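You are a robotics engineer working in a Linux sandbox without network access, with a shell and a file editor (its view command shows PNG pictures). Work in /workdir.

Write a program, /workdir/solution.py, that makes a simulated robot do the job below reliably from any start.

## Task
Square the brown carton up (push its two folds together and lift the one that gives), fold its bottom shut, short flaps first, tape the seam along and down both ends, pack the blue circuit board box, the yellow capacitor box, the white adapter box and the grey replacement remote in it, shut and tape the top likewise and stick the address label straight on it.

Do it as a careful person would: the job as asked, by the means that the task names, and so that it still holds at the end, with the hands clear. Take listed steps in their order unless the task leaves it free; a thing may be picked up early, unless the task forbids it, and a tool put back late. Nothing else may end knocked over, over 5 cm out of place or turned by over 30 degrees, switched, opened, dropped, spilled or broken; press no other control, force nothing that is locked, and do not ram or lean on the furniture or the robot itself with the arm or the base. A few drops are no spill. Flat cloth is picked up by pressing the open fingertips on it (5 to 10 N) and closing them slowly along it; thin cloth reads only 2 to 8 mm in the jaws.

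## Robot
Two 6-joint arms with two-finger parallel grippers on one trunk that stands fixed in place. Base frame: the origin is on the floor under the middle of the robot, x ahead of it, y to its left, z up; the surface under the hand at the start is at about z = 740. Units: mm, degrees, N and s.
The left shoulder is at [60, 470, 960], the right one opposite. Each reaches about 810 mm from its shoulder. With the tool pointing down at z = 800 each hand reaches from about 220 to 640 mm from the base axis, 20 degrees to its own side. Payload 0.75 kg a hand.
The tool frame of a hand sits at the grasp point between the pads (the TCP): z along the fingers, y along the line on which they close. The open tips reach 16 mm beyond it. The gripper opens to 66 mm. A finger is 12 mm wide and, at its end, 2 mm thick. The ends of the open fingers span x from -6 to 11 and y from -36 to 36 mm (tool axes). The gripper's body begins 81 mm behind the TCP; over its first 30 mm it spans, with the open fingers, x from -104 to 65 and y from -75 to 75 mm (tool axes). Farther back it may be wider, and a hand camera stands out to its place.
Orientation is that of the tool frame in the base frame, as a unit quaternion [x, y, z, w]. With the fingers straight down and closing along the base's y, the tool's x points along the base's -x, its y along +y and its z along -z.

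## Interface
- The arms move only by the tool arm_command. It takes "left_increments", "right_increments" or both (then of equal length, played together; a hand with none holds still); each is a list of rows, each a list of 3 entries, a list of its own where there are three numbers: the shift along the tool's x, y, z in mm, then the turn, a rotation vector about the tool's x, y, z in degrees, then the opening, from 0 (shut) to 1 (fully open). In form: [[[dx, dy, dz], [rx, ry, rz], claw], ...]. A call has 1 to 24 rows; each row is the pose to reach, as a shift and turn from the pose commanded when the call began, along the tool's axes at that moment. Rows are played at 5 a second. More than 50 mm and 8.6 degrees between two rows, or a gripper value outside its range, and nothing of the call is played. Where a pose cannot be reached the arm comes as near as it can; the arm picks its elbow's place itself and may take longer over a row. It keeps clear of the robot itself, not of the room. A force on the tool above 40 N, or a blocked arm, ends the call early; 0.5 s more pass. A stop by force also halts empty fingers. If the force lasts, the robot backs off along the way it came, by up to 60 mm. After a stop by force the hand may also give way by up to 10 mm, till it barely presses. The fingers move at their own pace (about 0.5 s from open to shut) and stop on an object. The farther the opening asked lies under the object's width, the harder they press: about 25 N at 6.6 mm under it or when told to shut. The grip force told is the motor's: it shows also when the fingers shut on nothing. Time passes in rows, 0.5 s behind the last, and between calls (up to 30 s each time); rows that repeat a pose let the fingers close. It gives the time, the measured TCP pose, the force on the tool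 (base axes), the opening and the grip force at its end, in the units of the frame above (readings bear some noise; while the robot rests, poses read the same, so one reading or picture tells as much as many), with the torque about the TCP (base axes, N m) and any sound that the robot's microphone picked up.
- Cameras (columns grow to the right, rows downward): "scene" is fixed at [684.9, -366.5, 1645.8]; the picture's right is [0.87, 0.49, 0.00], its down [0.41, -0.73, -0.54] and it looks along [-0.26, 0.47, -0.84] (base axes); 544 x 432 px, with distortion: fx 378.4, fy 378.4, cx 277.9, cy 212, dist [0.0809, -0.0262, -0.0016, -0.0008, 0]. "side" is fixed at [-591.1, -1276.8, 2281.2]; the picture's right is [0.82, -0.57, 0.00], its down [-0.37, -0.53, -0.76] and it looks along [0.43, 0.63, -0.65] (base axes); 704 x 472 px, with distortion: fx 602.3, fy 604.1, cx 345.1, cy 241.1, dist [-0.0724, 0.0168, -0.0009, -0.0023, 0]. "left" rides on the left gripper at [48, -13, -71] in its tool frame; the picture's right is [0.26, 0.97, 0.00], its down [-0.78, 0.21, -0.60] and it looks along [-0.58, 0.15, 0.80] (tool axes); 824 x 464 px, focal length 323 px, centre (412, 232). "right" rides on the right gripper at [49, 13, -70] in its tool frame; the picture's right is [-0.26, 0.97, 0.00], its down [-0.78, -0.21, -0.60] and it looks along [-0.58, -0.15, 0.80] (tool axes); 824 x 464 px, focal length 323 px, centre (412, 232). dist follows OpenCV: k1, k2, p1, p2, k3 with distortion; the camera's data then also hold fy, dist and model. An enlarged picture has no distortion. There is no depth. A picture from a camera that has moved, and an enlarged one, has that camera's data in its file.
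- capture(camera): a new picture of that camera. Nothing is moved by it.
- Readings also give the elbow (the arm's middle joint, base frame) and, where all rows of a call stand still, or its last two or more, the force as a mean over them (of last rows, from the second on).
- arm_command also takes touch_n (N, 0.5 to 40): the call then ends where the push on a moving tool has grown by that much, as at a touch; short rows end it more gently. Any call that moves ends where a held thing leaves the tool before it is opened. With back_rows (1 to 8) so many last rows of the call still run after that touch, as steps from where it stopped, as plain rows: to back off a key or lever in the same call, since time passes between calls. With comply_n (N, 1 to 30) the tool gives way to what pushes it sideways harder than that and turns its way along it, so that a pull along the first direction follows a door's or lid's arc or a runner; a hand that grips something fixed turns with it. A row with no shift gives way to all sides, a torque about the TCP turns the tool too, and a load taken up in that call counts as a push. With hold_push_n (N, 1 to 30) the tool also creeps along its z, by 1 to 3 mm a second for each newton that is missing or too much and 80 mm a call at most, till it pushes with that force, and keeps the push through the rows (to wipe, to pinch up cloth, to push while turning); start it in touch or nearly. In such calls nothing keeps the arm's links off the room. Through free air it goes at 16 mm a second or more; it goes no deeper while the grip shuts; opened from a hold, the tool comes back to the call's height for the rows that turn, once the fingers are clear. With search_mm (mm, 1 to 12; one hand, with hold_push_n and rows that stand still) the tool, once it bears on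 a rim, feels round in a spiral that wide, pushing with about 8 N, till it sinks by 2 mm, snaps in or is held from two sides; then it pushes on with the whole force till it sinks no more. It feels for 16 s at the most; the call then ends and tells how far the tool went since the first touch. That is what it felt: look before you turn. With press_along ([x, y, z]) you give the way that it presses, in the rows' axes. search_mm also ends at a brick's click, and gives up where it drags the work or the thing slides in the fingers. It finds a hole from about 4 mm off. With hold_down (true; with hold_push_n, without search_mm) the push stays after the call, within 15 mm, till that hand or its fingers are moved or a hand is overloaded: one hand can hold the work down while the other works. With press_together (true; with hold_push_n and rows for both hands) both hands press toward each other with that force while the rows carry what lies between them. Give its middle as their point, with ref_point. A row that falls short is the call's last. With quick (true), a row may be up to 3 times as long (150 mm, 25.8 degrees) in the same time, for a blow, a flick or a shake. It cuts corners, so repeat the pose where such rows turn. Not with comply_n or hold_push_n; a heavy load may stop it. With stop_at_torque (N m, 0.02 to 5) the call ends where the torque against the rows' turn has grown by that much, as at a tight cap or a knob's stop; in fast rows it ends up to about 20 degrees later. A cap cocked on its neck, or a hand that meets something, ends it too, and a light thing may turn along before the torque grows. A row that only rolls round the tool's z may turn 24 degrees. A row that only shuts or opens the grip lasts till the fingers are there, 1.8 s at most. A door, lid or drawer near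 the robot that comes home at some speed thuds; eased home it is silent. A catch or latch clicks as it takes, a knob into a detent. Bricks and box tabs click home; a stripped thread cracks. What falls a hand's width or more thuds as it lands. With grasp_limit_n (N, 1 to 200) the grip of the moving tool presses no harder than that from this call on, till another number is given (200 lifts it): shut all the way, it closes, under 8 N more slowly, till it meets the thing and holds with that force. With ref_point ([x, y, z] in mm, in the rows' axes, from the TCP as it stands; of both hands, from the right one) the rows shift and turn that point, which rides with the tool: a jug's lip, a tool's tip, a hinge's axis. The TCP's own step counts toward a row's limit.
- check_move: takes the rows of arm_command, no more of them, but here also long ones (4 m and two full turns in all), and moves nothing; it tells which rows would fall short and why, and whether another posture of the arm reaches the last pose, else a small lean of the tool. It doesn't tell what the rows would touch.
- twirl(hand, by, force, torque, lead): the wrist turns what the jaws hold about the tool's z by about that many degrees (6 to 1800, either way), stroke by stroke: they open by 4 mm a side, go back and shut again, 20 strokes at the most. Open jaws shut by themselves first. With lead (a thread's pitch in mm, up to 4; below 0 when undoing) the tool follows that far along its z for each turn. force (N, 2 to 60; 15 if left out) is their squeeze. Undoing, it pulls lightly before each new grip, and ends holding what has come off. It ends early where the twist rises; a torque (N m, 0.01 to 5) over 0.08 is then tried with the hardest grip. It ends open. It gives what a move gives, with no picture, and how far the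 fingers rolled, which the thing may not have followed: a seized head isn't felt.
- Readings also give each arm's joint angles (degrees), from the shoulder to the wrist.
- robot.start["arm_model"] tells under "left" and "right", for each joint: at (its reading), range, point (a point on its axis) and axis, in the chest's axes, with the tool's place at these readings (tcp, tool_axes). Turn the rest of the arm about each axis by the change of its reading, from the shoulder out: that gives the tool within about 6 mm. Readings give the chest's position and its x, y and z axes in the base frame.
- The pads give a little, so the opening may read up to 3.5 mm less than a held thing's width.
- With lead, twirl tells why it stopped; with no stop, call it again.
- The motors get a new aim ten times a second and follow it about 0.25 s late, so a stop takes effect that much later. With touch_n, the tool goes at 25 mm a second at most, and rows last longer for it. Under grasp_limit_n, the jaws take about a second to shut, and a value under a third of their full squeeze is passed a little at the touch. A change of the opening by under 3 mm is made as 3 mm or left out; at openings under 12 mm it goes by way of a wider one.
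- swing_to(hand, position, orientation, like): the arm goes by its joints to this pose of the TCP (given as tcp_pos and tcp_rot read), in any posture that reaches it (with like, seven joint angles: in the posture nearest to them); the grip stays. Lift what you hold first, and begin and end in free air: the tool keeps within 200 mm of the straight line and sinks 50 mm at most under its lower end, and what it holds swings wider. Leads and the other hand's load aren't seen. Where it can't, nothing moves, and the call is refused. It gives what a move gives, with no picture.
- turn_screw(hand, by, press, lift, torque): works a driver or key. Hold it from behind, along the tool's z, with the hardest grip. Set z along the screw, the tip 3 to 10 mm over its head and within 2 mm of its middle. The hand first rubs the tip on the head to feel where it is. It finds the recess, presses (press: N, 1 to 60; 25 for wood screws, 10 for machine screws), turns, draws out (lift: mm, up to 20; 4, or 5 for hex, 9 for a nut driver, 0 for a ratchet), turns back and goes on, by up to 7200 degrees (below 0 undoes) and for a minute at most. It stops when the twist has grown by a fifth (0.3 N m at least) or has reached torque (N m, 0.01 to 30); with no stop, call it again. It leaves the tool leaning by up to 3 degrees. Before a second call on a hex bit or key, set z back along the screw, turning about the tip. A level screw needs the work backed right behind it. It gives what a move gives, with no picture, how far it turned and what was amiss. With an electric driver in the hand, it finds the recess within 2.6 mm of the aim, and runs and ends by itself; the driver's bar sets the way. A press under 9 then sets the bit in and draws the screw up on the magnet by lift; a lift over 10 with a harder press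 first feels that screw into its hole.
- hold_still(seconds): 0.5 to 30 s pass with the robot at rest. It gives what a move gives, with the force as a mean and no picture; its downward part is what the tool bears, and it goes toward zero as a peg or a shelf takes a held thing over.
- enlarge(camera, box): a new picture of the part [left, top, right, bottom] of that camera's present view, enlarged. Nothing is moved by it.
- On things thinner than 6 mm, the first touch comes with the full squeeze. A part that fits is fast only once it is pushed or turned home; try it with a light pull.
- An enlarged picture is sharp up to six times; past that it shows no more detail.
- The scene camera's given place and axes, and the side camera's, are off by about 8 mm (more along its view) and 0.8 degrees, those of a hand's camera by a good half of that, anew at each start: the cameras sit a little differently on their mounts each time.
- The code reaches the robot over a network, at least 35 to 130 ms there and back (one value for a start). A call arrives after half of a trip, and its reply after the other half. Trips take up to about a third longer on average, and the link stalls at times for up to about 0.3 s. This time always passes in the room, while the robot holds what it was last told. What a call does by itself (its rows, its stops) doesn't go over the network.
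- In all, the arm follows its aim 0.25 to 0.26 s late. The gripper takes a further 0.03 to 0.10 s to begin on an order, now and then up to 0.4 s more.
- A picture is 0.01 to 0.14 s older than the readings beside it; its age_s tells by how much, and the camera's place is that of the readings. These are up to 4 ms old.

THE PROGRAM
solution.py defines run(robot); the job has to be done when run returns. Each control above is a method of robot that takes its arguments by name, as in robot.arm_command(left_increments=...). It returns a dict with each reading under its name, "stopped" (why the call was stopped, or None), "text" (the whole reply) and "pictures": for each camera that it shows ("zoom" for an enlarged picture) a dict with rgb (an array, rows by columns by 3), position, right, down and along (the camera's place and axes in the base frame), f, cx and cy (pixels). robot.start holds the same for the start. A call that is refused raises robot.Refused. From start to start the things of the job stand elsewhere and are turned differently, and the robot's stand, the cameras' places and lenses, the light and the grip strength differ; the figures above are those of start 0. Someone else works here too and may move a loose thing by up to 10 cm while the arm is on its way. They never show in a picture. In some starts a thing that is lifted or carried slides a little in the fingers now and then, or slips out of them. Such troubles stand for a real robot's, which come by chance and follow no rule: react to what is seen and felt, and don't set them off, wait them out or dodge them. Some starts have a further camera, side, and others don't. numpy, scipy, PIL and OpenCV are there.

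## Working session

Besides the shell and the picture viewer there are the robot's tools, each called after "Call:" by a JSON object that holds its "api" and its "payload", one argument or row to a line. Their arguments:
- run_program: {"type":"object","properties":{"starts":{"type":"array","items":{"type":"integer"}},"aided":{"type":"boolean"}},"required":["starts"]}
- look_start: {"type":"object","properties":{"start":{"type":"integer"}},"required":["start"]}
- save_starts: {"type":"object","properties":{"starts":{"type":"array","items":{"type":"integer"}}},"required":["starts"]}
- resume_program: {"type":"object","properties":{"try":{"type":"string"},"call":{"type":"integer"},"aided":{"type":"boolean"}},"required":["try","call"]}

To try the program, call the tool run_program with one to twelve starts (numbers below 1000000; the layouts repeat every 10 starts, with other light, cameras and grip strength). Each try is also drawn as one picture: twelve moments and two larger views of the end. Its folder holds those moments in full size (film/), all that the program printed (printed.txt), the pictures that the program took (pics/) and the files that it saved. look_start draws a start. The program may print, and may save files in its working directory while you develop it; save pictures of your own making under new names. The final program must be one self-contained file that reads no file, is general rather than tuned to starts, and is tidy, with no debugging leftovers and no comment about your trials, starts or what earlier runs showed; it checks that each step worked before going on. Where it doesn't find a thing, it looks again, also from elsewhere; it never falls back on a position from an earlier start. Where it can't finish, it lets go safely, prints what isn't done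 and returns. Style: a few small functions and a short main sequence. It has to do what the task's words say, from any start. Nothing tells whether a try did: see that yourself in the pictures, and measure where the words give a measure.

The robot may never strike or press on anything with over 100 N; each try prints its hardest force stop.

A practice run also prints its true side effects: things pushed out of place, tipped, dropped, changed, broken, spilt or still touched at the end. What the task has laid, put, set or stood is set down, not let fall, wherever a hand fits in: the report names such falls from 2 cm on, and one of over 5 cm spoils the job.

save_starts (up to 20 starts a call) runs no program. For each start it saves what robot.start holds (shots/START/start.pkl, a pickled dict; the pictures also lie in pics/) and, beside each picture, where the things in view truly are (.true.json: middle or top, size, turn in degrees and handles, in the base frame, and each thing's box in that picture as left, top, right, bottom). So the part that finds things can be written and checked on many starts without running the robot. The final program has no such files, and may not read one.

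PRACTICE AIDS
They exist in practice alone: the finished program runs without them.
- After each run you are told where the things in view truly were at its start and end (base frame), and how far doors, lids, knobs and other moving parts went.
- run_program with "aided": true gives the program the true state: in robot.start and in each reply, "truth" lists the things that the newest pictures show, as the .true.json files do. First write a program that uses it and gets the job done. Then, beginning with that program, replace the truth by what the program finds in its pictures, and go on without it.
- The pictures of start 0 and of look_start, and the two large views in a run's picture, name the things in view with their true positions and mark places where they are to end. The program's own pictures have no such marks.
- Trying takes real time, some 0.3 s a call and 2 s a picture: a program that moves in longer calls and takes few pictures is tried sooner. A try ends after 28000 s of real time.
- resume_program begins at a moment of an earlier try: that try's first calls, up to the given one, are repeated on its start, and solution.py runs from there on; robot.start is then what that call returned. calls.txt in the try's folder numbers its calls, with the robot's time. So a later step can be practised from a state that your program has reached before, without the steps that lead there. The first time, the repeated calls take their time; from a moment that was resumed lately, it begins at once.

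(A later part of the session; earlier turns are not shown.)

```bash
cd /workdir/dev && ls -la . src && wc -l src/*.py && cat src/1_base.py
```

```text
.:
total 268
drwxr-xr-x 3 agent agent  4096 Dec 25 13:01 .
drwxr-xr-x 8 agent agent  4096 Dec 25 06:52 ..
-rw-r--r-- 1 agent agent   491 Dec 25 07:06 ana1.py
-rw-r--r-- 1 agent agent  1148 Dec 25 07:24 ana2.py
-rw-r--r-- 1 agent agent  3406 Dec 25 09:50 ba.py
-rw-r--r-- 1 agent agent  2481 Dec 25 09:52 ba2.py
-rw-r--r-- 1 agent agent  2148 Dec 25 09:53 ba3.py
-rw-r--r-- 1 agent agent  1971 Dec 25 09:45 c1.py
-rw-r--r-- 1 agent agent  3687 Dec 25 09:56 cal.py
-rw-r--r-- 1 agent agent  1892 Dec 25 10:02 cal2.py
-rw-r--r-- 1 agent agent  1717 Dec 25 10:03 cal3.py
-rw-r--r-- 1 agent agent   746 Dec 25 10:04 cal4.py
-rw-r--r-- 1 agent agent  1989 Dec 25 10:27 cal5.py
-rw-r--r-- 1 agent agent   654 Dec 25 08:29 crop.py
-rw-r--r-- 1 agent agent  7136 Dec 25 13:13 dbg.py
-rw-r--r-- 1 agent agent  2975 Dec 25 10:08 des.py
-rwxr-xr-x 1 agent agent  2877 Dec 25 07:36 dry.py
-rwxr-xr-x 1 agent agent  2587 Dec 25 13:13 dry2.py
-rw-r--r-- 1 agent agent   878 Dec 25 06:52 e1.py
-rw-r--r-- 1 agent agent  1609 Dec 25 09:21 e10.py
-rw-r--r-- 1 agent agent  1952 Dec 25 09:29 e11.py
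-rw-r--r-- 1 agent agent  1495 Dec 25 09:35 e12.py
-rw-r--r-- 1 agent agent  1112 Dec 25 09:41 e13.py
-rw-r--r-- 1 agent agent  1377 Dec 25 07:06 e2.py
-rw-r--r-- 1 agent agent  1541 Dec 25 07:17 e3.py
-rw-r--r-- 1 agent agent  1075 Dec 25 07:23 e4.py
-rw-r--r-- 1 agent agent  1208 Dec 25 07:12 e5.py
-rw-r--r-- 1 agent agent    28 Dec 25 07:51 e6.py
-rw-r--r-- 1 agent agent  1586 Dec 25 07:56 e7.py
-rw-r--r-- 1 agent agent  2038 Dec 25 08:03 e8.py
-rw-r--r-- 1 agent agent  1679 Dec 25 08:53 e9.py
-rw-r--r-- 1 agent agent  1408 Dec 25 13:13 fakes.py
-rw-r--r-- 1 agent agent  1118 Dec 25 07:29 g1.py
-rw-r--r-- 1 agent agent  2083 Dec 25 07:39 g2.py
-rw-r--r-- 1 agent agent  1316 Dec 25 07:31 g3.py
-rw-r--r-- 1 agent agent  1419 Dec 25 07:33 g4.py
-rw-r--r-- 1 agent agent  1698 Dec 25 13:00 gunfit.py
-rw-r--r-- 1 agent agent  1339 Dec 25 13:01 gunfit2.py
-rw-r--r-- 1 agent agent  1549 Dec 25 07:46 lay.py
-rwxr-xr-x 1 agent agent   552 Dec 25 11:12 lg.py
-rw-r--r-- 1 agent agent 10414 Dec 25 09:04 lib.py
-rw-r--r-- 1 agent agent  7745 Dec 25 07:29 lib1.py
-rwxr-xr-x 1 agent agent  1109 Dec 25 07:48 mk.py
-rwxr-xr-x 1 agent agent   100 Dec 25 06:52 mk.sh
-rwxr-xr-x 1 agent agent   875 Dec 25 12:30 mk2.py
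-rw-r--r-- 1 agent agent   572 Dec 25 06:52 mont.py
-rw-r--r-- 1 agent agent  1027 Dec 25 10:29 off.py
-rw-r--r-- 1 agent agent   917 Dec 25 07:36 s1.py
-rw-r--r-- 1 agent agent  1163 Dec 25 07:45 s2.py
-rwxr-xr-x 1 agent agent   819 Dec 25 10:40 sh.py
drwxr-xr-x 2 agent agent  4096 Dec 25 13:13 src
-rw-r--r-- 1 agent agent 20335 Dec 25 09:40 steps.py
-rw-r--r-- 1 agent agent  1192 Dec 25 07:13 vis.py
-rw-r--r-- 1 agent agent  1725 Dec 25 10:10 x1.py
-rw-r--r-- 1 agent agent  1325 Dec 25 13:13 x2.py
-rw-r--r-- 1 agent agent   479 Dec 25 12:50 x3.py
-rw-r--r-- 1 agent agent   913 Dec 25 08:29 zm.py

src:
total 76
drwxr-xr-x 2 agent agent  4096 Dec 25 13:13 .
drwxr-xr-x 3 agent agent  4096 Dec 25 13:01 ..
-rw-r--r-- 1 agent agent 13487 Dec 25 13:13 1_base.py
-rw-r--r-- 1 agent agent  6483 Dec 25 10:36 2_see.py
-rw-r--r-- 1 agent agent  7054 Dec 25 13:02 3_find.py
-rw-r--r-- 1 agent agent  4428 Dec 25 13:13 4_gun.py
-rw-r--r-- 1 agent agent 15499 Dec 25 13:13 5_carton.py
-rw-r--r-- 1 agent agent  2815 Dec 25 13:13 6_tape.py
-rw-r--r-- 1 agent agent  6952 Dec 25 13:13 7_pack.py
  302 src/1_base.py
  133 src/2_see.py
  146 src/3_find.py
  115 src/4_gun.py
  324 src/5_carton.py
   61 src/6_tape.py
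  155 src/7_pack.py
 1236 total
"""Squares up a flat carton, shuts and tapes its bottom, packs it, shuts and tapes its top and labels it.

Units are mm, degrees, N and s; poses are in the base frame. The arms and cameras are first calibrated
against each other. Every later step finds its work in fresh pictures and is checked before the next.
"""
import itertools
import re
from collections import namedtuple

import cv2
import numpy as np
from numpy.linalg import norm
from scipy.optimize import least_squares
from scipy.spatial.transform import Rotation

X, Y, Z = np.eye(3)
TABLE = 740


class Trouble(Exception):
    """A step has failed."""


class Blocked(Trouble):
    """A hand has met something in its way."""


# ---------------------------------------------------------------- geometry

def vec(*values):
    return np.array(values if len(values) > 1 else values[0], float)


def unit(v):
    return v / norm(v)


def sin(angle):
    return np.sin(np.radians(angle))


def cos(angle):
    return np.cos(np.radians(angle))


def turn(rotvec):
    return Rotation.from_rotvec(rotvec, degrees=True).as_matrix()


def rotvec(R):
    return Rotation.from_matrix(R).as_rotvec(degrees=True)


def heading(azimuth):
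    return vec(cos(azimuth), sin(azimuth), 0)


def azimuth(v):
    return np.degrees(np.arctan2(v[1], v[0]))


def frame(z, x):
    """Axes with the given z, and x as near as can be to the given one."""
    y = unit(np.cross(z, x))
    return np.column_stack([np.cross(y, unit(z)), y, unit(z)])


def leaning(toward, angle):
    """Tool axes with the fingers down and leaning toward a level direction; the jaws close across it."""
    return frame(toward * sin(angle) - Z * cos(angle), -toward * cos(angle) - Z * sin(angle))


# ---------------------------------------------------------------- arms

SHOULDER = {'left': vec(60, 470, 960), 'right': vec(60, -470, 960)}
MIRROR = {'left': vec(-1, 1, 1, -1, 1, -1), 'right': np.ones(6)}
UPPER_ARM, FOREARM, HAND, TIP = vec(60, 0, 300), 300, 200, 16
LOWEST, HIGHEST = vec(-175, -104, 2, -175, 0, -175), vec(175, 70, 178, 175, 126, 175)
STIFFNESS = vec(2.7, 4.6, 4.0, 1.3, 4.0, 0.25)    # N m per degree
JAWS = 66

Way = namedtuple('Way', 'p R claw push', defaults=(None,) * 4)    # what is None stays as it is


def forward(side, q):
    """The joints' places and axes, and the tool's place and axes, at joint angles q."""
    places, axes, p, R = [], [], SHOULDER[side], np.eye(3)
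    links = (0 * Z, UPPER_ARM, 0 * Z, FOREARM * Z, 0 * Z, HAND * Z)
    for angle, axis, link in zip(q, vec(Z, Y, Y, Z, Y, Z) * MIRROR[side][:, None], links):
        places.append(p)
        axes.append(R @ axis)
        R = R @ turn(axis * angle)
        p = p + R @ link
    return vec(places), vec(axes), p, R


def inverse(side, p, R):
    """Joint angles, elbow up and wrist bent forward, for a pose of the tool; the arm stretches if it is too far."""
    def corner(a, b, opposite):
        return np.degrees(np.arccos(np.clip((a * a + b * b - opposite ** 2) / (2 * a * b), -1, 1)))
    wrist, upper, bent = p - R[:, 2] * HAND - SHOULDER[side], norm(UPPER_ARM), azimuth(UPPER_ARM[[2, 0]])
    q1 = azimuth(wrist)
    q2 = azimuth((wrist[2], norm(wrist[:2]))) - corner(upper, norm(wrist), FOREARM) - bent
    q3 = 180 - corner(upper, FOREARM, norm(wrist)) + bent
    M = (turn(Z * q1) @ turn(Y * (q2 + q3))).T @ R
    return vec(q1, q2, q3, azimuth(M[:, 2]), azimuth((M[2, 2], norm(M[2, :2]))), azimuth(M[2] * (-1, 1, 1))) * MIRROR[side]


def true_pose(side, q, fault):
    """Where the tool is when the motors read q; fault holds the joints' offsets and the shoulder's shift and tilt."""
    p, R = forward(side, q + fault[:6])[2:]
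    tilt = turn([*fault[9:11], 0])
    return SHOULDER[side] + fault[6:9] + tilt @ (p - SHOULDER[side]), tilt @ R


class Arm:
    """What one arm has been asked to do, and the order that makes its soft joints do that."""

    def __init__(self, side):
        self.side, self.fault, self.claw = side, np.zeros(17), 1
        self.weight, self.lever, self.adrift = 0, np.zeros(3), False

    def restart(self, q, sent):
        self.q, self.sent, self.push = q, sent, np.zeros(3)
        self.p, self.R = true_pose(self.side, q, self.fault)
        self.sense, self.trim = np.zeros(6), np.zeros(6)

    def joints(self, p, R):
        back, base = turn([*self.fault[9:11], 0]).T, SHOULDER[self.side]
        return inverse(self.side, base + back @ (p - base - self.fault[6:9]), back @ R) - self.fault[:6]

    def order(self, p, R, claw, push, share):
        """The pose to command so that the tool gets to p, R and pushes there, given sag and friction."""
        q = self.joints(p, R)
        if np.abs(q - self.q).max() > 60 or (q < LOWEST - 8).any() or (q > HIGHEST + 8).any():
            raise Trouble(f'the {self.side} hand cannot reach {p.round()}')
        self.sense = np.clip(self.sense + (q - self.q) / 0.15, -1, 1)
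        self.p, self.R, self.q, self.claw, self.push = p, R, q, claw, push
        places, axes, tool, _ = forward(self.side, q)
        spans = np.diff([*places[[1, 2, 4]], tool], axis=0) @ heading(azimuth(places[4] - places[0])) / 300
        sag = vec(0, 0.15 + spans @ (0.98, 0.7, 0.38), 0.28, 0, 0, 0)
        friction = vec(0.16, max(0.4, 0.6 + spans @ (0.36, 0.29, 0)), 0.42, 0.17, 0.24, 0.17)
        moments = np.cross(tool + R @ self.lever - places, push * share) + np.cross(tool - places, Z * self.weight)
        aim = q - sag + 0.9 * friction * self.sense + self.trim + (moments * axes).sum(1) / 1000 / STIFFNESS
        return (*forward(self.side, np.clip(aim, LOWEST + 1, HIGHEST - 1))[2:], claw)


def between(start, end, k):
    return start[0] + (end[0] - start[0]) * k, start[1] @ turn(rotvec(start[1].T @ end[1]) * k)


def steps_needed(start, end, shift, angle):
    return int(max(norm(end[0] - start[0]) / shift, norm(rotvec(start[1].T @ end[1])) / angle)) + 1


class Bot:
    """Moves the hands by true poses and takes calibrated pictures."""

    def __init__(self, robot):
        self.robot, self.reply, self.scene_fault, self.heard = robot, robot.start, np.zeros(6), ''
        self.arm = {side: Arm(side) for side in SHOULDER}
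        self.restart()
        self.lens = {name: View(robot.start['pictures'][name]) for name in ('scene', *SHOULDER)}
        for side, arm in self.arm.items():
            self.lens[side] = self.lens[side].seen_from(*arm.sent)

    def restart(self):
        for side, arm in self.arm.items():
            R = Rotation.from_quat(self.reply[side + '_tcp_rot']).as_matrix()
            arm.restart(self.angles(side), (vec(self.reply[side + '_tcp_pos']), R))

    def angles(self, side):
        return np.delete(self.reply[side + '_joint angles'], 2)

    def pose(self, side):
        return true_pose(side, self.angles(side), self.arm[side].fault)

    def width(self, side):
        return self.reply[side + '_width']

    def move(self, ways, step=30, swing=6):
        """Lead each hand through its list of ways, in step with the other; where a push gets too hard, ease it."""
        arms, legs = [self.arm[side] for side in ways], list(zip(*ways.values()))
        for share in (1, 0.5, 0):
            rows, ends = self.plan(arms, legs, share, step, swing)
            done = self.play(arms, rows)
            if done == len(rows):
                return
            legs = ends[done][0]
            if not ends[done][1]:
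                break
        raise Blocked(f'the {" or ".join(ways)} hand is blocked')

    def plan(self, arms, legs, share, step, swing):
        """The rows of orders, and for each the legs that are left and whether a push is meant there."""
        rows, ends = [[arm.sent for arm in arms]], []
        for n, leg in enumerate(legs):
            starts = [Way(arm.p, arm.R, arm.claw, arm.push) for arm in arms]
            idle = [start if way.p is None else start._replace(push=0 * Z) for start, way in zip(starts, leg)]
            goals = [Way(*(old if new is None else new for old, new in zip(*pair))) for pair in zip(idle, leg)]
            count = max(max(steps_needed(a, b, step, swing), int(norm(b.push - a.push) / 4)) for a, b in zip(starts, goals))
            for k in np.arange(1, count + 1) / count:
                last = rows[-1]
                orders = [arm.order(*between(a, b, k), b.claw, a.push + (b.push - a.push) * k, share)
                          for arm, a, b in zip(arms, starts, goals)]
                parts = max(steps_needed(a, b, 49, 8.5) for a, b in zip(last, orders))
                rows += [[(*between(a, b, (i + 1) / parts), b[2]) for a, b in zip(last, orders)] for i in range(parts)]
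                ends += [([goals] + legs[n + 1:], any(way.push.any() for way in starts + goals))] * parts
        return rows[1:], ends

    def play(self, arms, rows):
        """The number of rows that were played to their end."""
        for first in range(0, len(rows), 24):
            increments = {}
            for arm, poses in zip(arms, zip(*rows[first:first + 24])):
                (p0, R0), arm.sent = arm.sent, poses[-1][:2]
                increments[arm.side + '_increments'] = [
                    [((p - p0) @ R0).tolist(), rotvec(R0.T @ R).tolist(), float(claw)] for p, R, claw in poses]
            self.reply = self.robot.arm_command(**increments)
            self.heard += ' '.join(re.findall(r'heard: .*', self.reply['text']))
            for arm in arms:
                arm.adrift |= arm.side + ' hand out of reach' in self.reply['text']
            if self.reply['stopped']:
                self.restart()
                row = re.search(r'row (\d+)', self.reply['stopped'])
                return min(first + (int(row[1]) if row else 24), len(rows)) - 1
        return len(rows)

    def go(self, side, *ways, **pace):
        return self.move({side: ways}, **pace)

    def both(self, *pairs, **pace):
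        return self.move(dict(zip(SHOULDER, zip(*pairs))), **pace)

    def shift(self, side, *shifts, **pace):
        return self.go(side, *[Way(self.arm[side].p + shift) for shift in shifts], **pace)

    def grasp(self, side, claw=0):
        """Shut or open the jaws, and tell how far apart they end."""
        self.go(side, Way(claw=claw), *[Way()] * 4)
        return self.width(side)

    def settle(self, *sides):
        """In free air, take out what the model of sag and friction has missed."""
        for side in sides * 2:
            arm = self.arm[side]
            if norm(self.pose(side)[0] - arm.p) > 1.5:
                miss = arm.q - self.angles(side)
                clear = np.abs(miss) > 0.1
                arm.trim = np.clip(arm.trim + clear * miss * np.where(miss * arm.sense > 0, 1, 0.3), -2, 2)
                arm.sense = np.where(clear, np.sign(miss), arm.sense)
                self.go(side, Way())

    def travel(self, side, way, height=1030):
        """Up to a safe height, over by the joints, and down to the way."""
        def raised(p, R):
            p = vec(p[0], p[1], max(p[2], height))
            wrist = p - R[:, 2] * HAND - SHOULDER[side]
            return p - heading(azimuth(wrist)) * max(0, norm(wrist[:2]) - np.sqrt(565 ** 2 - wrist[2] ** 2)), R
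        arm = self.arm[side]
        q0, q1 = arm.joints(*raised(arm.p, arm.R)), arm.joints(*raised(way.p, way.R))
        shares = np.linspace(0, 1, int(np.abs(q1 - q0).max() / 5) + 2)
        over = [Way(*raised(*true_pose(side, q0 + (q1 - q0) * k, arm.fault))) for k in shares]
        arm.trim = np.zeros(6)
        self.go(side, *over, Way(claw=way.claw), step=40, swing=8)
        if arm.adrift:
            self.reply = self.robot.swing_to(hand=side, position=arm.sent[0].tolist(), like=np.insert(arm.q, 2, 0).tolist(),
                                             orientation=Rotation.from_matrix(arm.sent[1]).as_quat().tolist())
            arm.adrift = False
        return self.go(side, way, step=40, swing=8)

    def wait(self, seconds):
        for _ in range(seconds // 15):
            self.reply = self.robot.hold_still(seconds=15)

    def level(self, height):
        """The calibration leaves all heights open by a common amount; take that much off them."""
        self.scene_fault[2] -= height
        for arm in self.arm.values():
            arm.fault[8] -= height
            arm.p = arm.p - Z * height

    def camera(self, name):
        """Where a camera is told to be and where it truly is, both as a frame that its lens is fixed in."""
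        if name == 'scene':
            told = self.lens[name].place
            return (told, np.eye(3)), (told + self.scene_fault[:3], turn(self.scene_fault[3:]))
        (p, R), fault = self.pose(name), self.arm[name].fault
        return forward(name, self.angles(name))[2:], (p + R @ fault[11:14], R @ turn(fault[14:]))

    def look(self, name, middle, radius):
        """An enlarged view of a ball in space, or None if that camera does not see its middle."""
        told, true = self.camera(name)
        lens = self.lens[name] if name == 'scene' else self.lens[name].moved_to(*true)
        size = vec(lens.rgb.shape[1::-1])
        spot, depth = lens.project(middle), lens.depth(middle)
        if depth < 30 or (spot < 0).any() or (spot > size).any():
            return None
        half = np.clip(lens.f * radius / depth, size[0] / 12, size / 2)
        spot = np.clip(spot, half, size - half)
        box = [int(v) for v in (*(spot - half), *(spot + half))]
        return View(self.robot.enlarge(camera=name, box=box)['pictures']['zoom']).seen_from(*told).moved_to(*true)
```

```bash
cd /workdir/dev && cat src/2_see.py src/3_find.py
```

```text
# ---------------------------------------------------------------- pictures

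class View:
    """A picture with the place and axes of its camera."""

    def __init__(self, picture):
        self.picture, self.rgb, self.f = picture, picture['rgb'], picture['f']
        self.place = vec(picture['position'])
        self.axes = turn(rotvec(np.column_stack([picture[k] for k in ('right', 'down', 'along')])))

    def moved_to(self, p, R):
        view = View(self.picture)
        view.place, view.axes = p + R @ self.place, R @ self.axes
        return view

    def seen_from(self, p, R):
        return self.moved_to(-p @ R, R.T)

    def depth(self, points):
        return (points - self.place) @ self.axes[:, 2]

    def project(self, points):
        d = (points - self.place) @ self.axes
        return d[..., :2] / np.maximum(d[..., 2:], 1) * self.f + (self.picture['cx'], self.picture['cy'])

    def sample(self, image, points):
        return cv2.remap(image, self.project(points).astype(np.float32), None, cv2.INTER_LINEAR)

    def colours(self):
        """Log brightness, red over green and green over blue, all taken from the grey of the table."""
        mix = vec((1 / 3, 1, 0), (1 / 3, -1, 1), (1 / 3, 0, -1))
        logs = cv2.GaussianBlur((np.log(self.rgb + 8.0) @ mix).astype(np.float32), None, 0.8)
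        grey = (np.abs(logs[..., 1:]).max(2) < 0.17) & (logs[..., 0] > 4.3)
        return logs - (np.median(logs[grey], 0) if grey.sum() > 1000 else np.float32((5, 0, 0)))


def grid(corner, across, down, width, height):
    rows, columns = np.indices((height, width))
    return corner + columns[..., None] * across + rows[..., None] * down


# ---------------------------------------------------------------- calibration

POSTURES = [(5, 15, 75, 5, 90, -50), (5, 10, 130, 105, 65, -125), (10, 20, 115, 100, 95, -20), (5, 25, 90, 80, 90, 25),
            (65, 35, 70, -40, 100, 40), (65, 40, 65, -60, 80, 85), (65, 15, 120, -80, 60, 120),
            (60, 10, 125, -105, 40, 60), (60, 30, 60, -55, 85, -85), (55, 30, 65, -45, 55, -115)]
ARM_SPREAD = [1, 0.3, 0.3, 3, 3, 3] + [5, 4, 2] + [0.2] * 2 + [4] * 3 + [0.3] * 3
SPREAD = vec(ARM_SPREAD * 2 + [7] * 3 + [0.6] * 3)


def features(view):
    """Keypoints, descriptors and rays of the view, laid flat on the back of the bench and on its top."""
    grey, found = cv2.cvtColor(view.rgb, cv2.COLOR_RGB2GRAY), []
    for corner, down, height in ((vec(810, 600, 1060), unit(vec(-0.42, 0, -1)), 400), (vec(750, 600, 760), -X, 520)):
        keys, descriptors = cv2.SIFT_create(1000, enable_precise_upscale=True).detectAndCompute(
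            view.sample(grey, grid(corner, -Y, down, 1300, height)), None)
        spots = vec([key.pt for key in keys]).reshape(-1, 2)
        rays = corner + spots @ vec(-Y, down) - view.place
        found.append((spots, descriptors, rays / norm(rays, axis=1)[:, None]))
    return found


def shared_rays(one, other):
    """Pairs of rays that meet in the same point of some flat thing."""
    for (spots, descriptors, rays), (spots2, descriptors2, rays2) in zip(one, other):
        if min(len(spots), len(spots2)) < 10:
            continue
        pairs = np.array([(a.queryIdx, a.trainIdx) for a, b in cv2.BFMatcher().knnMatch(descriptors, descriptors2, 2)
                          if a.distance < 0.75 * b.distance])
        while len(pairs) >= 10:
            flat = cv2.findHomography(spots[pairs[:, 0]], spots2[pairs[:, 1]], cv2.RANSAC, 1.5, maxIters=400)[1][:, 0] > 0
            if flat.sum() < 10:
                break
            yield from zip(rays[pairs[flat, 0]], rays2[pairs[flat, 1]])
            pairs = pairs[~flat]


def calibrate(bot):
    """Look at the bench from many postures and find the faults of arms and cameras that make all rays meet."""
    shots = []
    for side in SHOULDER:
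        rest(bot)
        for q in POSTURES:
            bot.travel(side, Way(*forward(side, vec(q))[2:], 1), 930)
            bot.go(side, Way())
            shots.append((side, bot.reply, View(bot.robot.capture(camera=side)['pictures'][side])))
    rest(bot)
    for spot in [vec(730, y, 870) for y in (-380, -220, 30, 160, 290)] + [vec(600, 480, 790), vec(430, 470, 760), vec(480, -260, 760)]:
        shots += [('scene', bot.reply, view) for view in [bot.look('scene', spot, 130)] if view]
    found = [features(view) for _, _, view in shots]
    i, j, ray, ray2 = map(np.array, zip(*[(i, j, *rays) for i, j in itertools.combinations(range(len(shots)), 2)
                                          if shots[i][0] != 'scene' for rays in shared_rays(found[i], found[j])]))

    def gaps(faults):
        bot.arm['left'].fault, bot.arm['right'].fault, bot.scene_fault = np.split(faults, (17, 34))
        places, turns = [], []
        for name, bot.reply, view in shots:
            told, true = bot.camera(name)
            turns.append(true[1] @ told[1].T)
            places.append(true[0] + turns[-1] @ (view.place - told[0]))
        base = vec(places)[j] - vec(places)[i]
        a, b = np.einsum('nij,nj->ni', vec(turns)[i], ray), np.einsum('nij,nj->ni', vec(turns)[j], ray2)
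        return 320 * (np.cross(base, a) * b).sum(1) / np.hypot(norm(np.cross(base, a), axis=1), norm(np.cross(base, b), axis=1))

    def misfit(faults, pixels):
        e = gaps(faults) / pixels
        return np.r_[e / (1 + e * e) ** 0.4 / 2, faults / SPREAD]

    faults = 0 * SPREAD
    for pixels in (10, 3, 1, 0.4):
        faults = least_squares(misfit, faults, x_scale=SPREAD, max_nfev=8, args=(pixels,)).x
    gap = np.abs(gaps(faults))
    for arm in bot.arm.values():
        arm.p, arm.R = true_pose(arm.side, arm.q, arm.fault)
    note('calibration', len(gap), float(np.median(gap)), int((gap[j >= 20] < 1).sum()), int((gap[(i < 10) & (j >= 10) & (j < 20)] < 1).sum()))
    if np.median(gap) > 0.5:
        raise Trouble('the pictures do not agree')


def watching(place, target):
    """The way at which a hand's camera has the target in sight above the fingers."""
    off = target - place - Z * 70
    return Way(place, leaning(unit(off * (1, 1, 0)), azimuth((-off[2], norm(off[:2]))) - 20), 1)


def rest(bot, *sides):
    """Take the hands out of the way and out of the scene camera's sight lines, their own cameras toward the work."""
    for side in sides or SHOULDER:
        way = watching(vec(380, 330, 1060) if side == 'left' else vec(300, -600, 1060), vec(430, 20, 790))
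        if norm(bot.arm[side].p - way.p) > 20:
            bot.travel(side, way)


# ---------------------------------------------------------------- finding things

def best(score, guess, spread, rounds=20):
    """The values about the guess that score highest, by an evolution strategy that is started twice."""
    random, middle = np.random.default_rng(0), vec(guess)
    for width in (1, 0.3):
        shape = np.diag(vec(spread) * width) ** 2
        for _ in range(rounds):
            trials = random.multivariate_normal(0 * middle, shape, 48)
            elite = trials[np.argsort([-score(middle + trial) for trial in trials])[:10]]
            middle, shape = middle + elite.mean(0), 0.55 * shape + 0.045 * elite.T @ elite
    return middle


# A thing's top is drawn as rectangles (x, y, length, width, colour), the first of them its outline.
Thing = namedtuple('Thing', 'name side top marks')
PAPER, TEXT, INK, RED = (0.45, 0, 0), (-0.05, 0, 0), (-0.9, 0, 0), (-0.1, 0.7, 0.05)
BLUE_BOX = Thing('blue box', 'left', TABLE + 26, [
    (0, 0, 125, 55, (-0.45, -0.42, -0.52)), (0, 0, 86, 33, PAPER), (0, 7.5, 75, 7, TEXT), (0, -6.5, 67, 11, TEXT)])
YELLOW_BOX = Thing('yellow box', 'left', TABLE + 30, [
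    (0, 0, 85, 50, (-0.1, 0.2, 0.8)), (0, 0, 58, 30, PAPER), (0, 7, 51, 6, TEXT), (0, -6, 51, 6, TEXT)])
WHITE_BOX = Thing('white box', 'left', TABLE + 34, [
    (0, 0, 90, 52, (0.38, 0, 0)), (0, 0, 62, 31, PAPER), (0, 8, 56, 5, TEXT), (0, -6, 56, 9, TEXT)])
REMOTE = Thing('remote', 'right', TABLE + 19, [
    (0, 0, 150, 42, (0.05, 0, -0.06)), (-23, 0, 23, 23, INK), (-23, 0, 10, 10, PAPER), (58.5, 10, 7, 7, RED),
    (-52.5, -9, 5, 16, RED), (-52.5, 13.5, 5, 7, (-0.4, -0.4, -0.6)), (-52.5, 4.5, 5, 7, (0, 0.2, 0.8)),
    *[(x, y, 7.5, 7.5, INK) for x in (7, 19, 31, 43) for y in (-12, 0, 12)]])
LABEL = Thing('label', 'left', TABLE + 75, [
    (0, 0, 114, 76, (1.1, 0, 0)), (-35, 0, 25, 48, (0.4, 0, 0)), (-6, 7, 4, 48, (0.7, 0, 0)), (46, 9, 5, 44, (0.5, 0, 0))])
MARGIN = 7


def drawing(thing, pixel):
    """Places in a thing's top and the colours there."""
    half = vec(thing.marks[0][2:4]) / 2 + MARGIN
    y, x = np.mgrid[-half[1]:half[1]:0.5, -half[0]:half[0]:0.5]
    image = np.zeros((*x.shape, 3))
    for u, v, length, width, colour in thing.marks:
        image[(abs(x - u) < length / 2) & (abs(y - v) < width / 2)] = colour
    layers = [cv2.resize(layer, None, fx=0.5 / pixel, fy=0.5 / pixel, interpolation=cv2.INTER_AREA)
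              for layer in (np.dstack([x, y, 0 * x]), cv2.GaussianBlur(image, None, 2))]
    return layers[0], layers[1].astype(np.float32)


def find(view, thing, around, radius):
    """The middle and heading of the top that looks most like the thing's, and how alike they are (up to 1)."""
    colours, matches = np.clip(view.colours(), -1, 1), []
    spots, image = drawing(thing, 2)
    size = int(radius + spots[..., 0].max())
    for angle in range(0, 360, 8):
        along, across = 2 * heading(angle), 2 * heading(angle + 90)
        plan = grid(around - (along + across) * size / 2, along, across, size, size)
        fits = cv2.matchTemplate(view.sample(colours, plan) + np.float32(np.random.rand(size, size, 3) / 8), image, cv2.TM_CCOEFF_NORMED)
        _, likeness, _, (column, row) = cv2.minMaxLoc(fits)
        matches.append((likeness, *(plan[row, column] - turn(Z * angle) @ spots[0, 0]), angle))
    spots, image = drawing(thing, 1)

    def alike(v):
        return cv2.matchTemplate(view.sample(colours, v[:3] + spots @ turn(Z * v[3]).T), image, cv2.TM_CCOEFF_NORMED)[0, 0]

    rough = max(matches)[1:]
    v = best(lambda v: alike(v) - ((v[2] - around[2]) / 60) ** 2, rough, (2, 2, 3, 3), 8)
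    return v[:3], v[3], alike(v)


def warmth(colours):
    return np.minimum(colours[..., 1] / 0.2, (colours[..., 1] + colours[..., 2]) / 0.46) * 3 - 1.5


def redness(colours):
    return (colours[..., 1] - colours[..., 2] - 0.2) * 8


def votes(view, hue):
    """From 1 where the picture has a hue to -1 where it has not, and near 0 where the dark robot may hide it."""
    colours = view.colours()
    sure = np.clip(hue(colours), -np.clip(2.5 * colours[..., 0] + 2.5, 0.1, 1), np.clip(2 * colours[..., 0] + 3.6, 0, 1))
    return cv2.resize(sure, None, fx=0.5, fy=0.5, interpolation=cv2.INTER_AREA)


def cover(views, shape, guess, spread):
    """The values at which a shape (for each hue, its convex parts) best covers the views, and how well (up to 1)."""
    guess, spread = vec(guess), vec(spread)
    maps = [(view, hue, votes(view, hue)) for view in views for hue in shape(guess)]

    def covered(values, measure=np.asarray):
        parts, total = shape(values), 0
        for view, hue, image in maps:
            mask = np.zeros(image.shape, np.uint8)
            for part in parts[hue]:
                cv2.fillConvexPoly(mask, cv2.convexHull(np.int32((view.project(part) - 0.5) * 8)), 1, shift=4)
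            total += cv2.countNonZero(mask) * cv2.mean(measure(image), mask)[0]
        return total

    values = best(lambda v: covered(v) - 30 * norm((v - guess) / spread) ** 2, guess, spread)
    return values, covered(values) / (1 + covered(values, np.abs))


def box(*spans):
    return vec(list(itertools.product(*spans)))


def disc(x, y, radius, heights):
    return vec([(x + radius * cos(a), y + radius * sin(a), z) for a in range(0, 360, 15) for z in heights])


# The gun's axes: from the roller's middle, x away from the handle, y toward the roll, z along the roller.
HANDLE, HUB, ROLL = box((-294, -160), (22.5, 44), (-16, 13)), disc(-105, 59, 36.7, [27.5]), disc(-105, 59, 53.5, [-32, 28])
GUN_MIDDLE = vec(-141.5, 50.5, 29)


def gun_shape(p, G):
    handle, hub, roll = (p + part @ G.T for part in (HANDLE, HUB, ROLL))
    return {redness: [handle, hub], warmth: [handle, roll]}


LENGTH, WIDTH, HEIGHT, FLAP = 225, 155, 101, 75


def carton_shape(p, C, shear, upper, lower):
    """Walls and flaps about the carton's middle, x along it and z up its tube.

    Flaps go in the order far, near, left, right, by their angle from the wall's plane; at 90 they are shut.
    """
    along, across = X * LENGTH / 2, heading(shear) * WIDTH / 2
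    parts = []
    for k, (out, half) in enumerate([(along, across), (-along, across), (across, along), (-across, along)]):
        edge, inward = vec(out + half, out - half), -unit(out - unit(half) * (out @ unit(half)))
        parts.append(np.vstack([edge + Z * HEIGHT / 2, edge - Z * HEIGHT / 2]))
        for up, angle in ((Z, upper[k]), (-Z, lower[k])):
            hinge = edge - vec(unit(half), -unit(half)) * 2 + up * (HEIGHT / 2 + 4 * (k > 1) * sin(angle))
            parts.append(np.vstack([hinge, hinge + FLAP * (up * cos(angle) + inward * sin(angle))]))
    return {warmth: [p + part @ C.T for part in parts]}


def views_of(bot, middle, radius):
    """Pictures of a ball in space from all cameras that are outside it and see it."""
    views = [bot.look(name, middle, radius) for name in bot.lens if norm(bot.camera(name)[1][0] - middle) > radius]
    return [view for view in views if view]


def tries(trouble, count=3):
    yield from range(count)
    raise Trouble(trouble)
```

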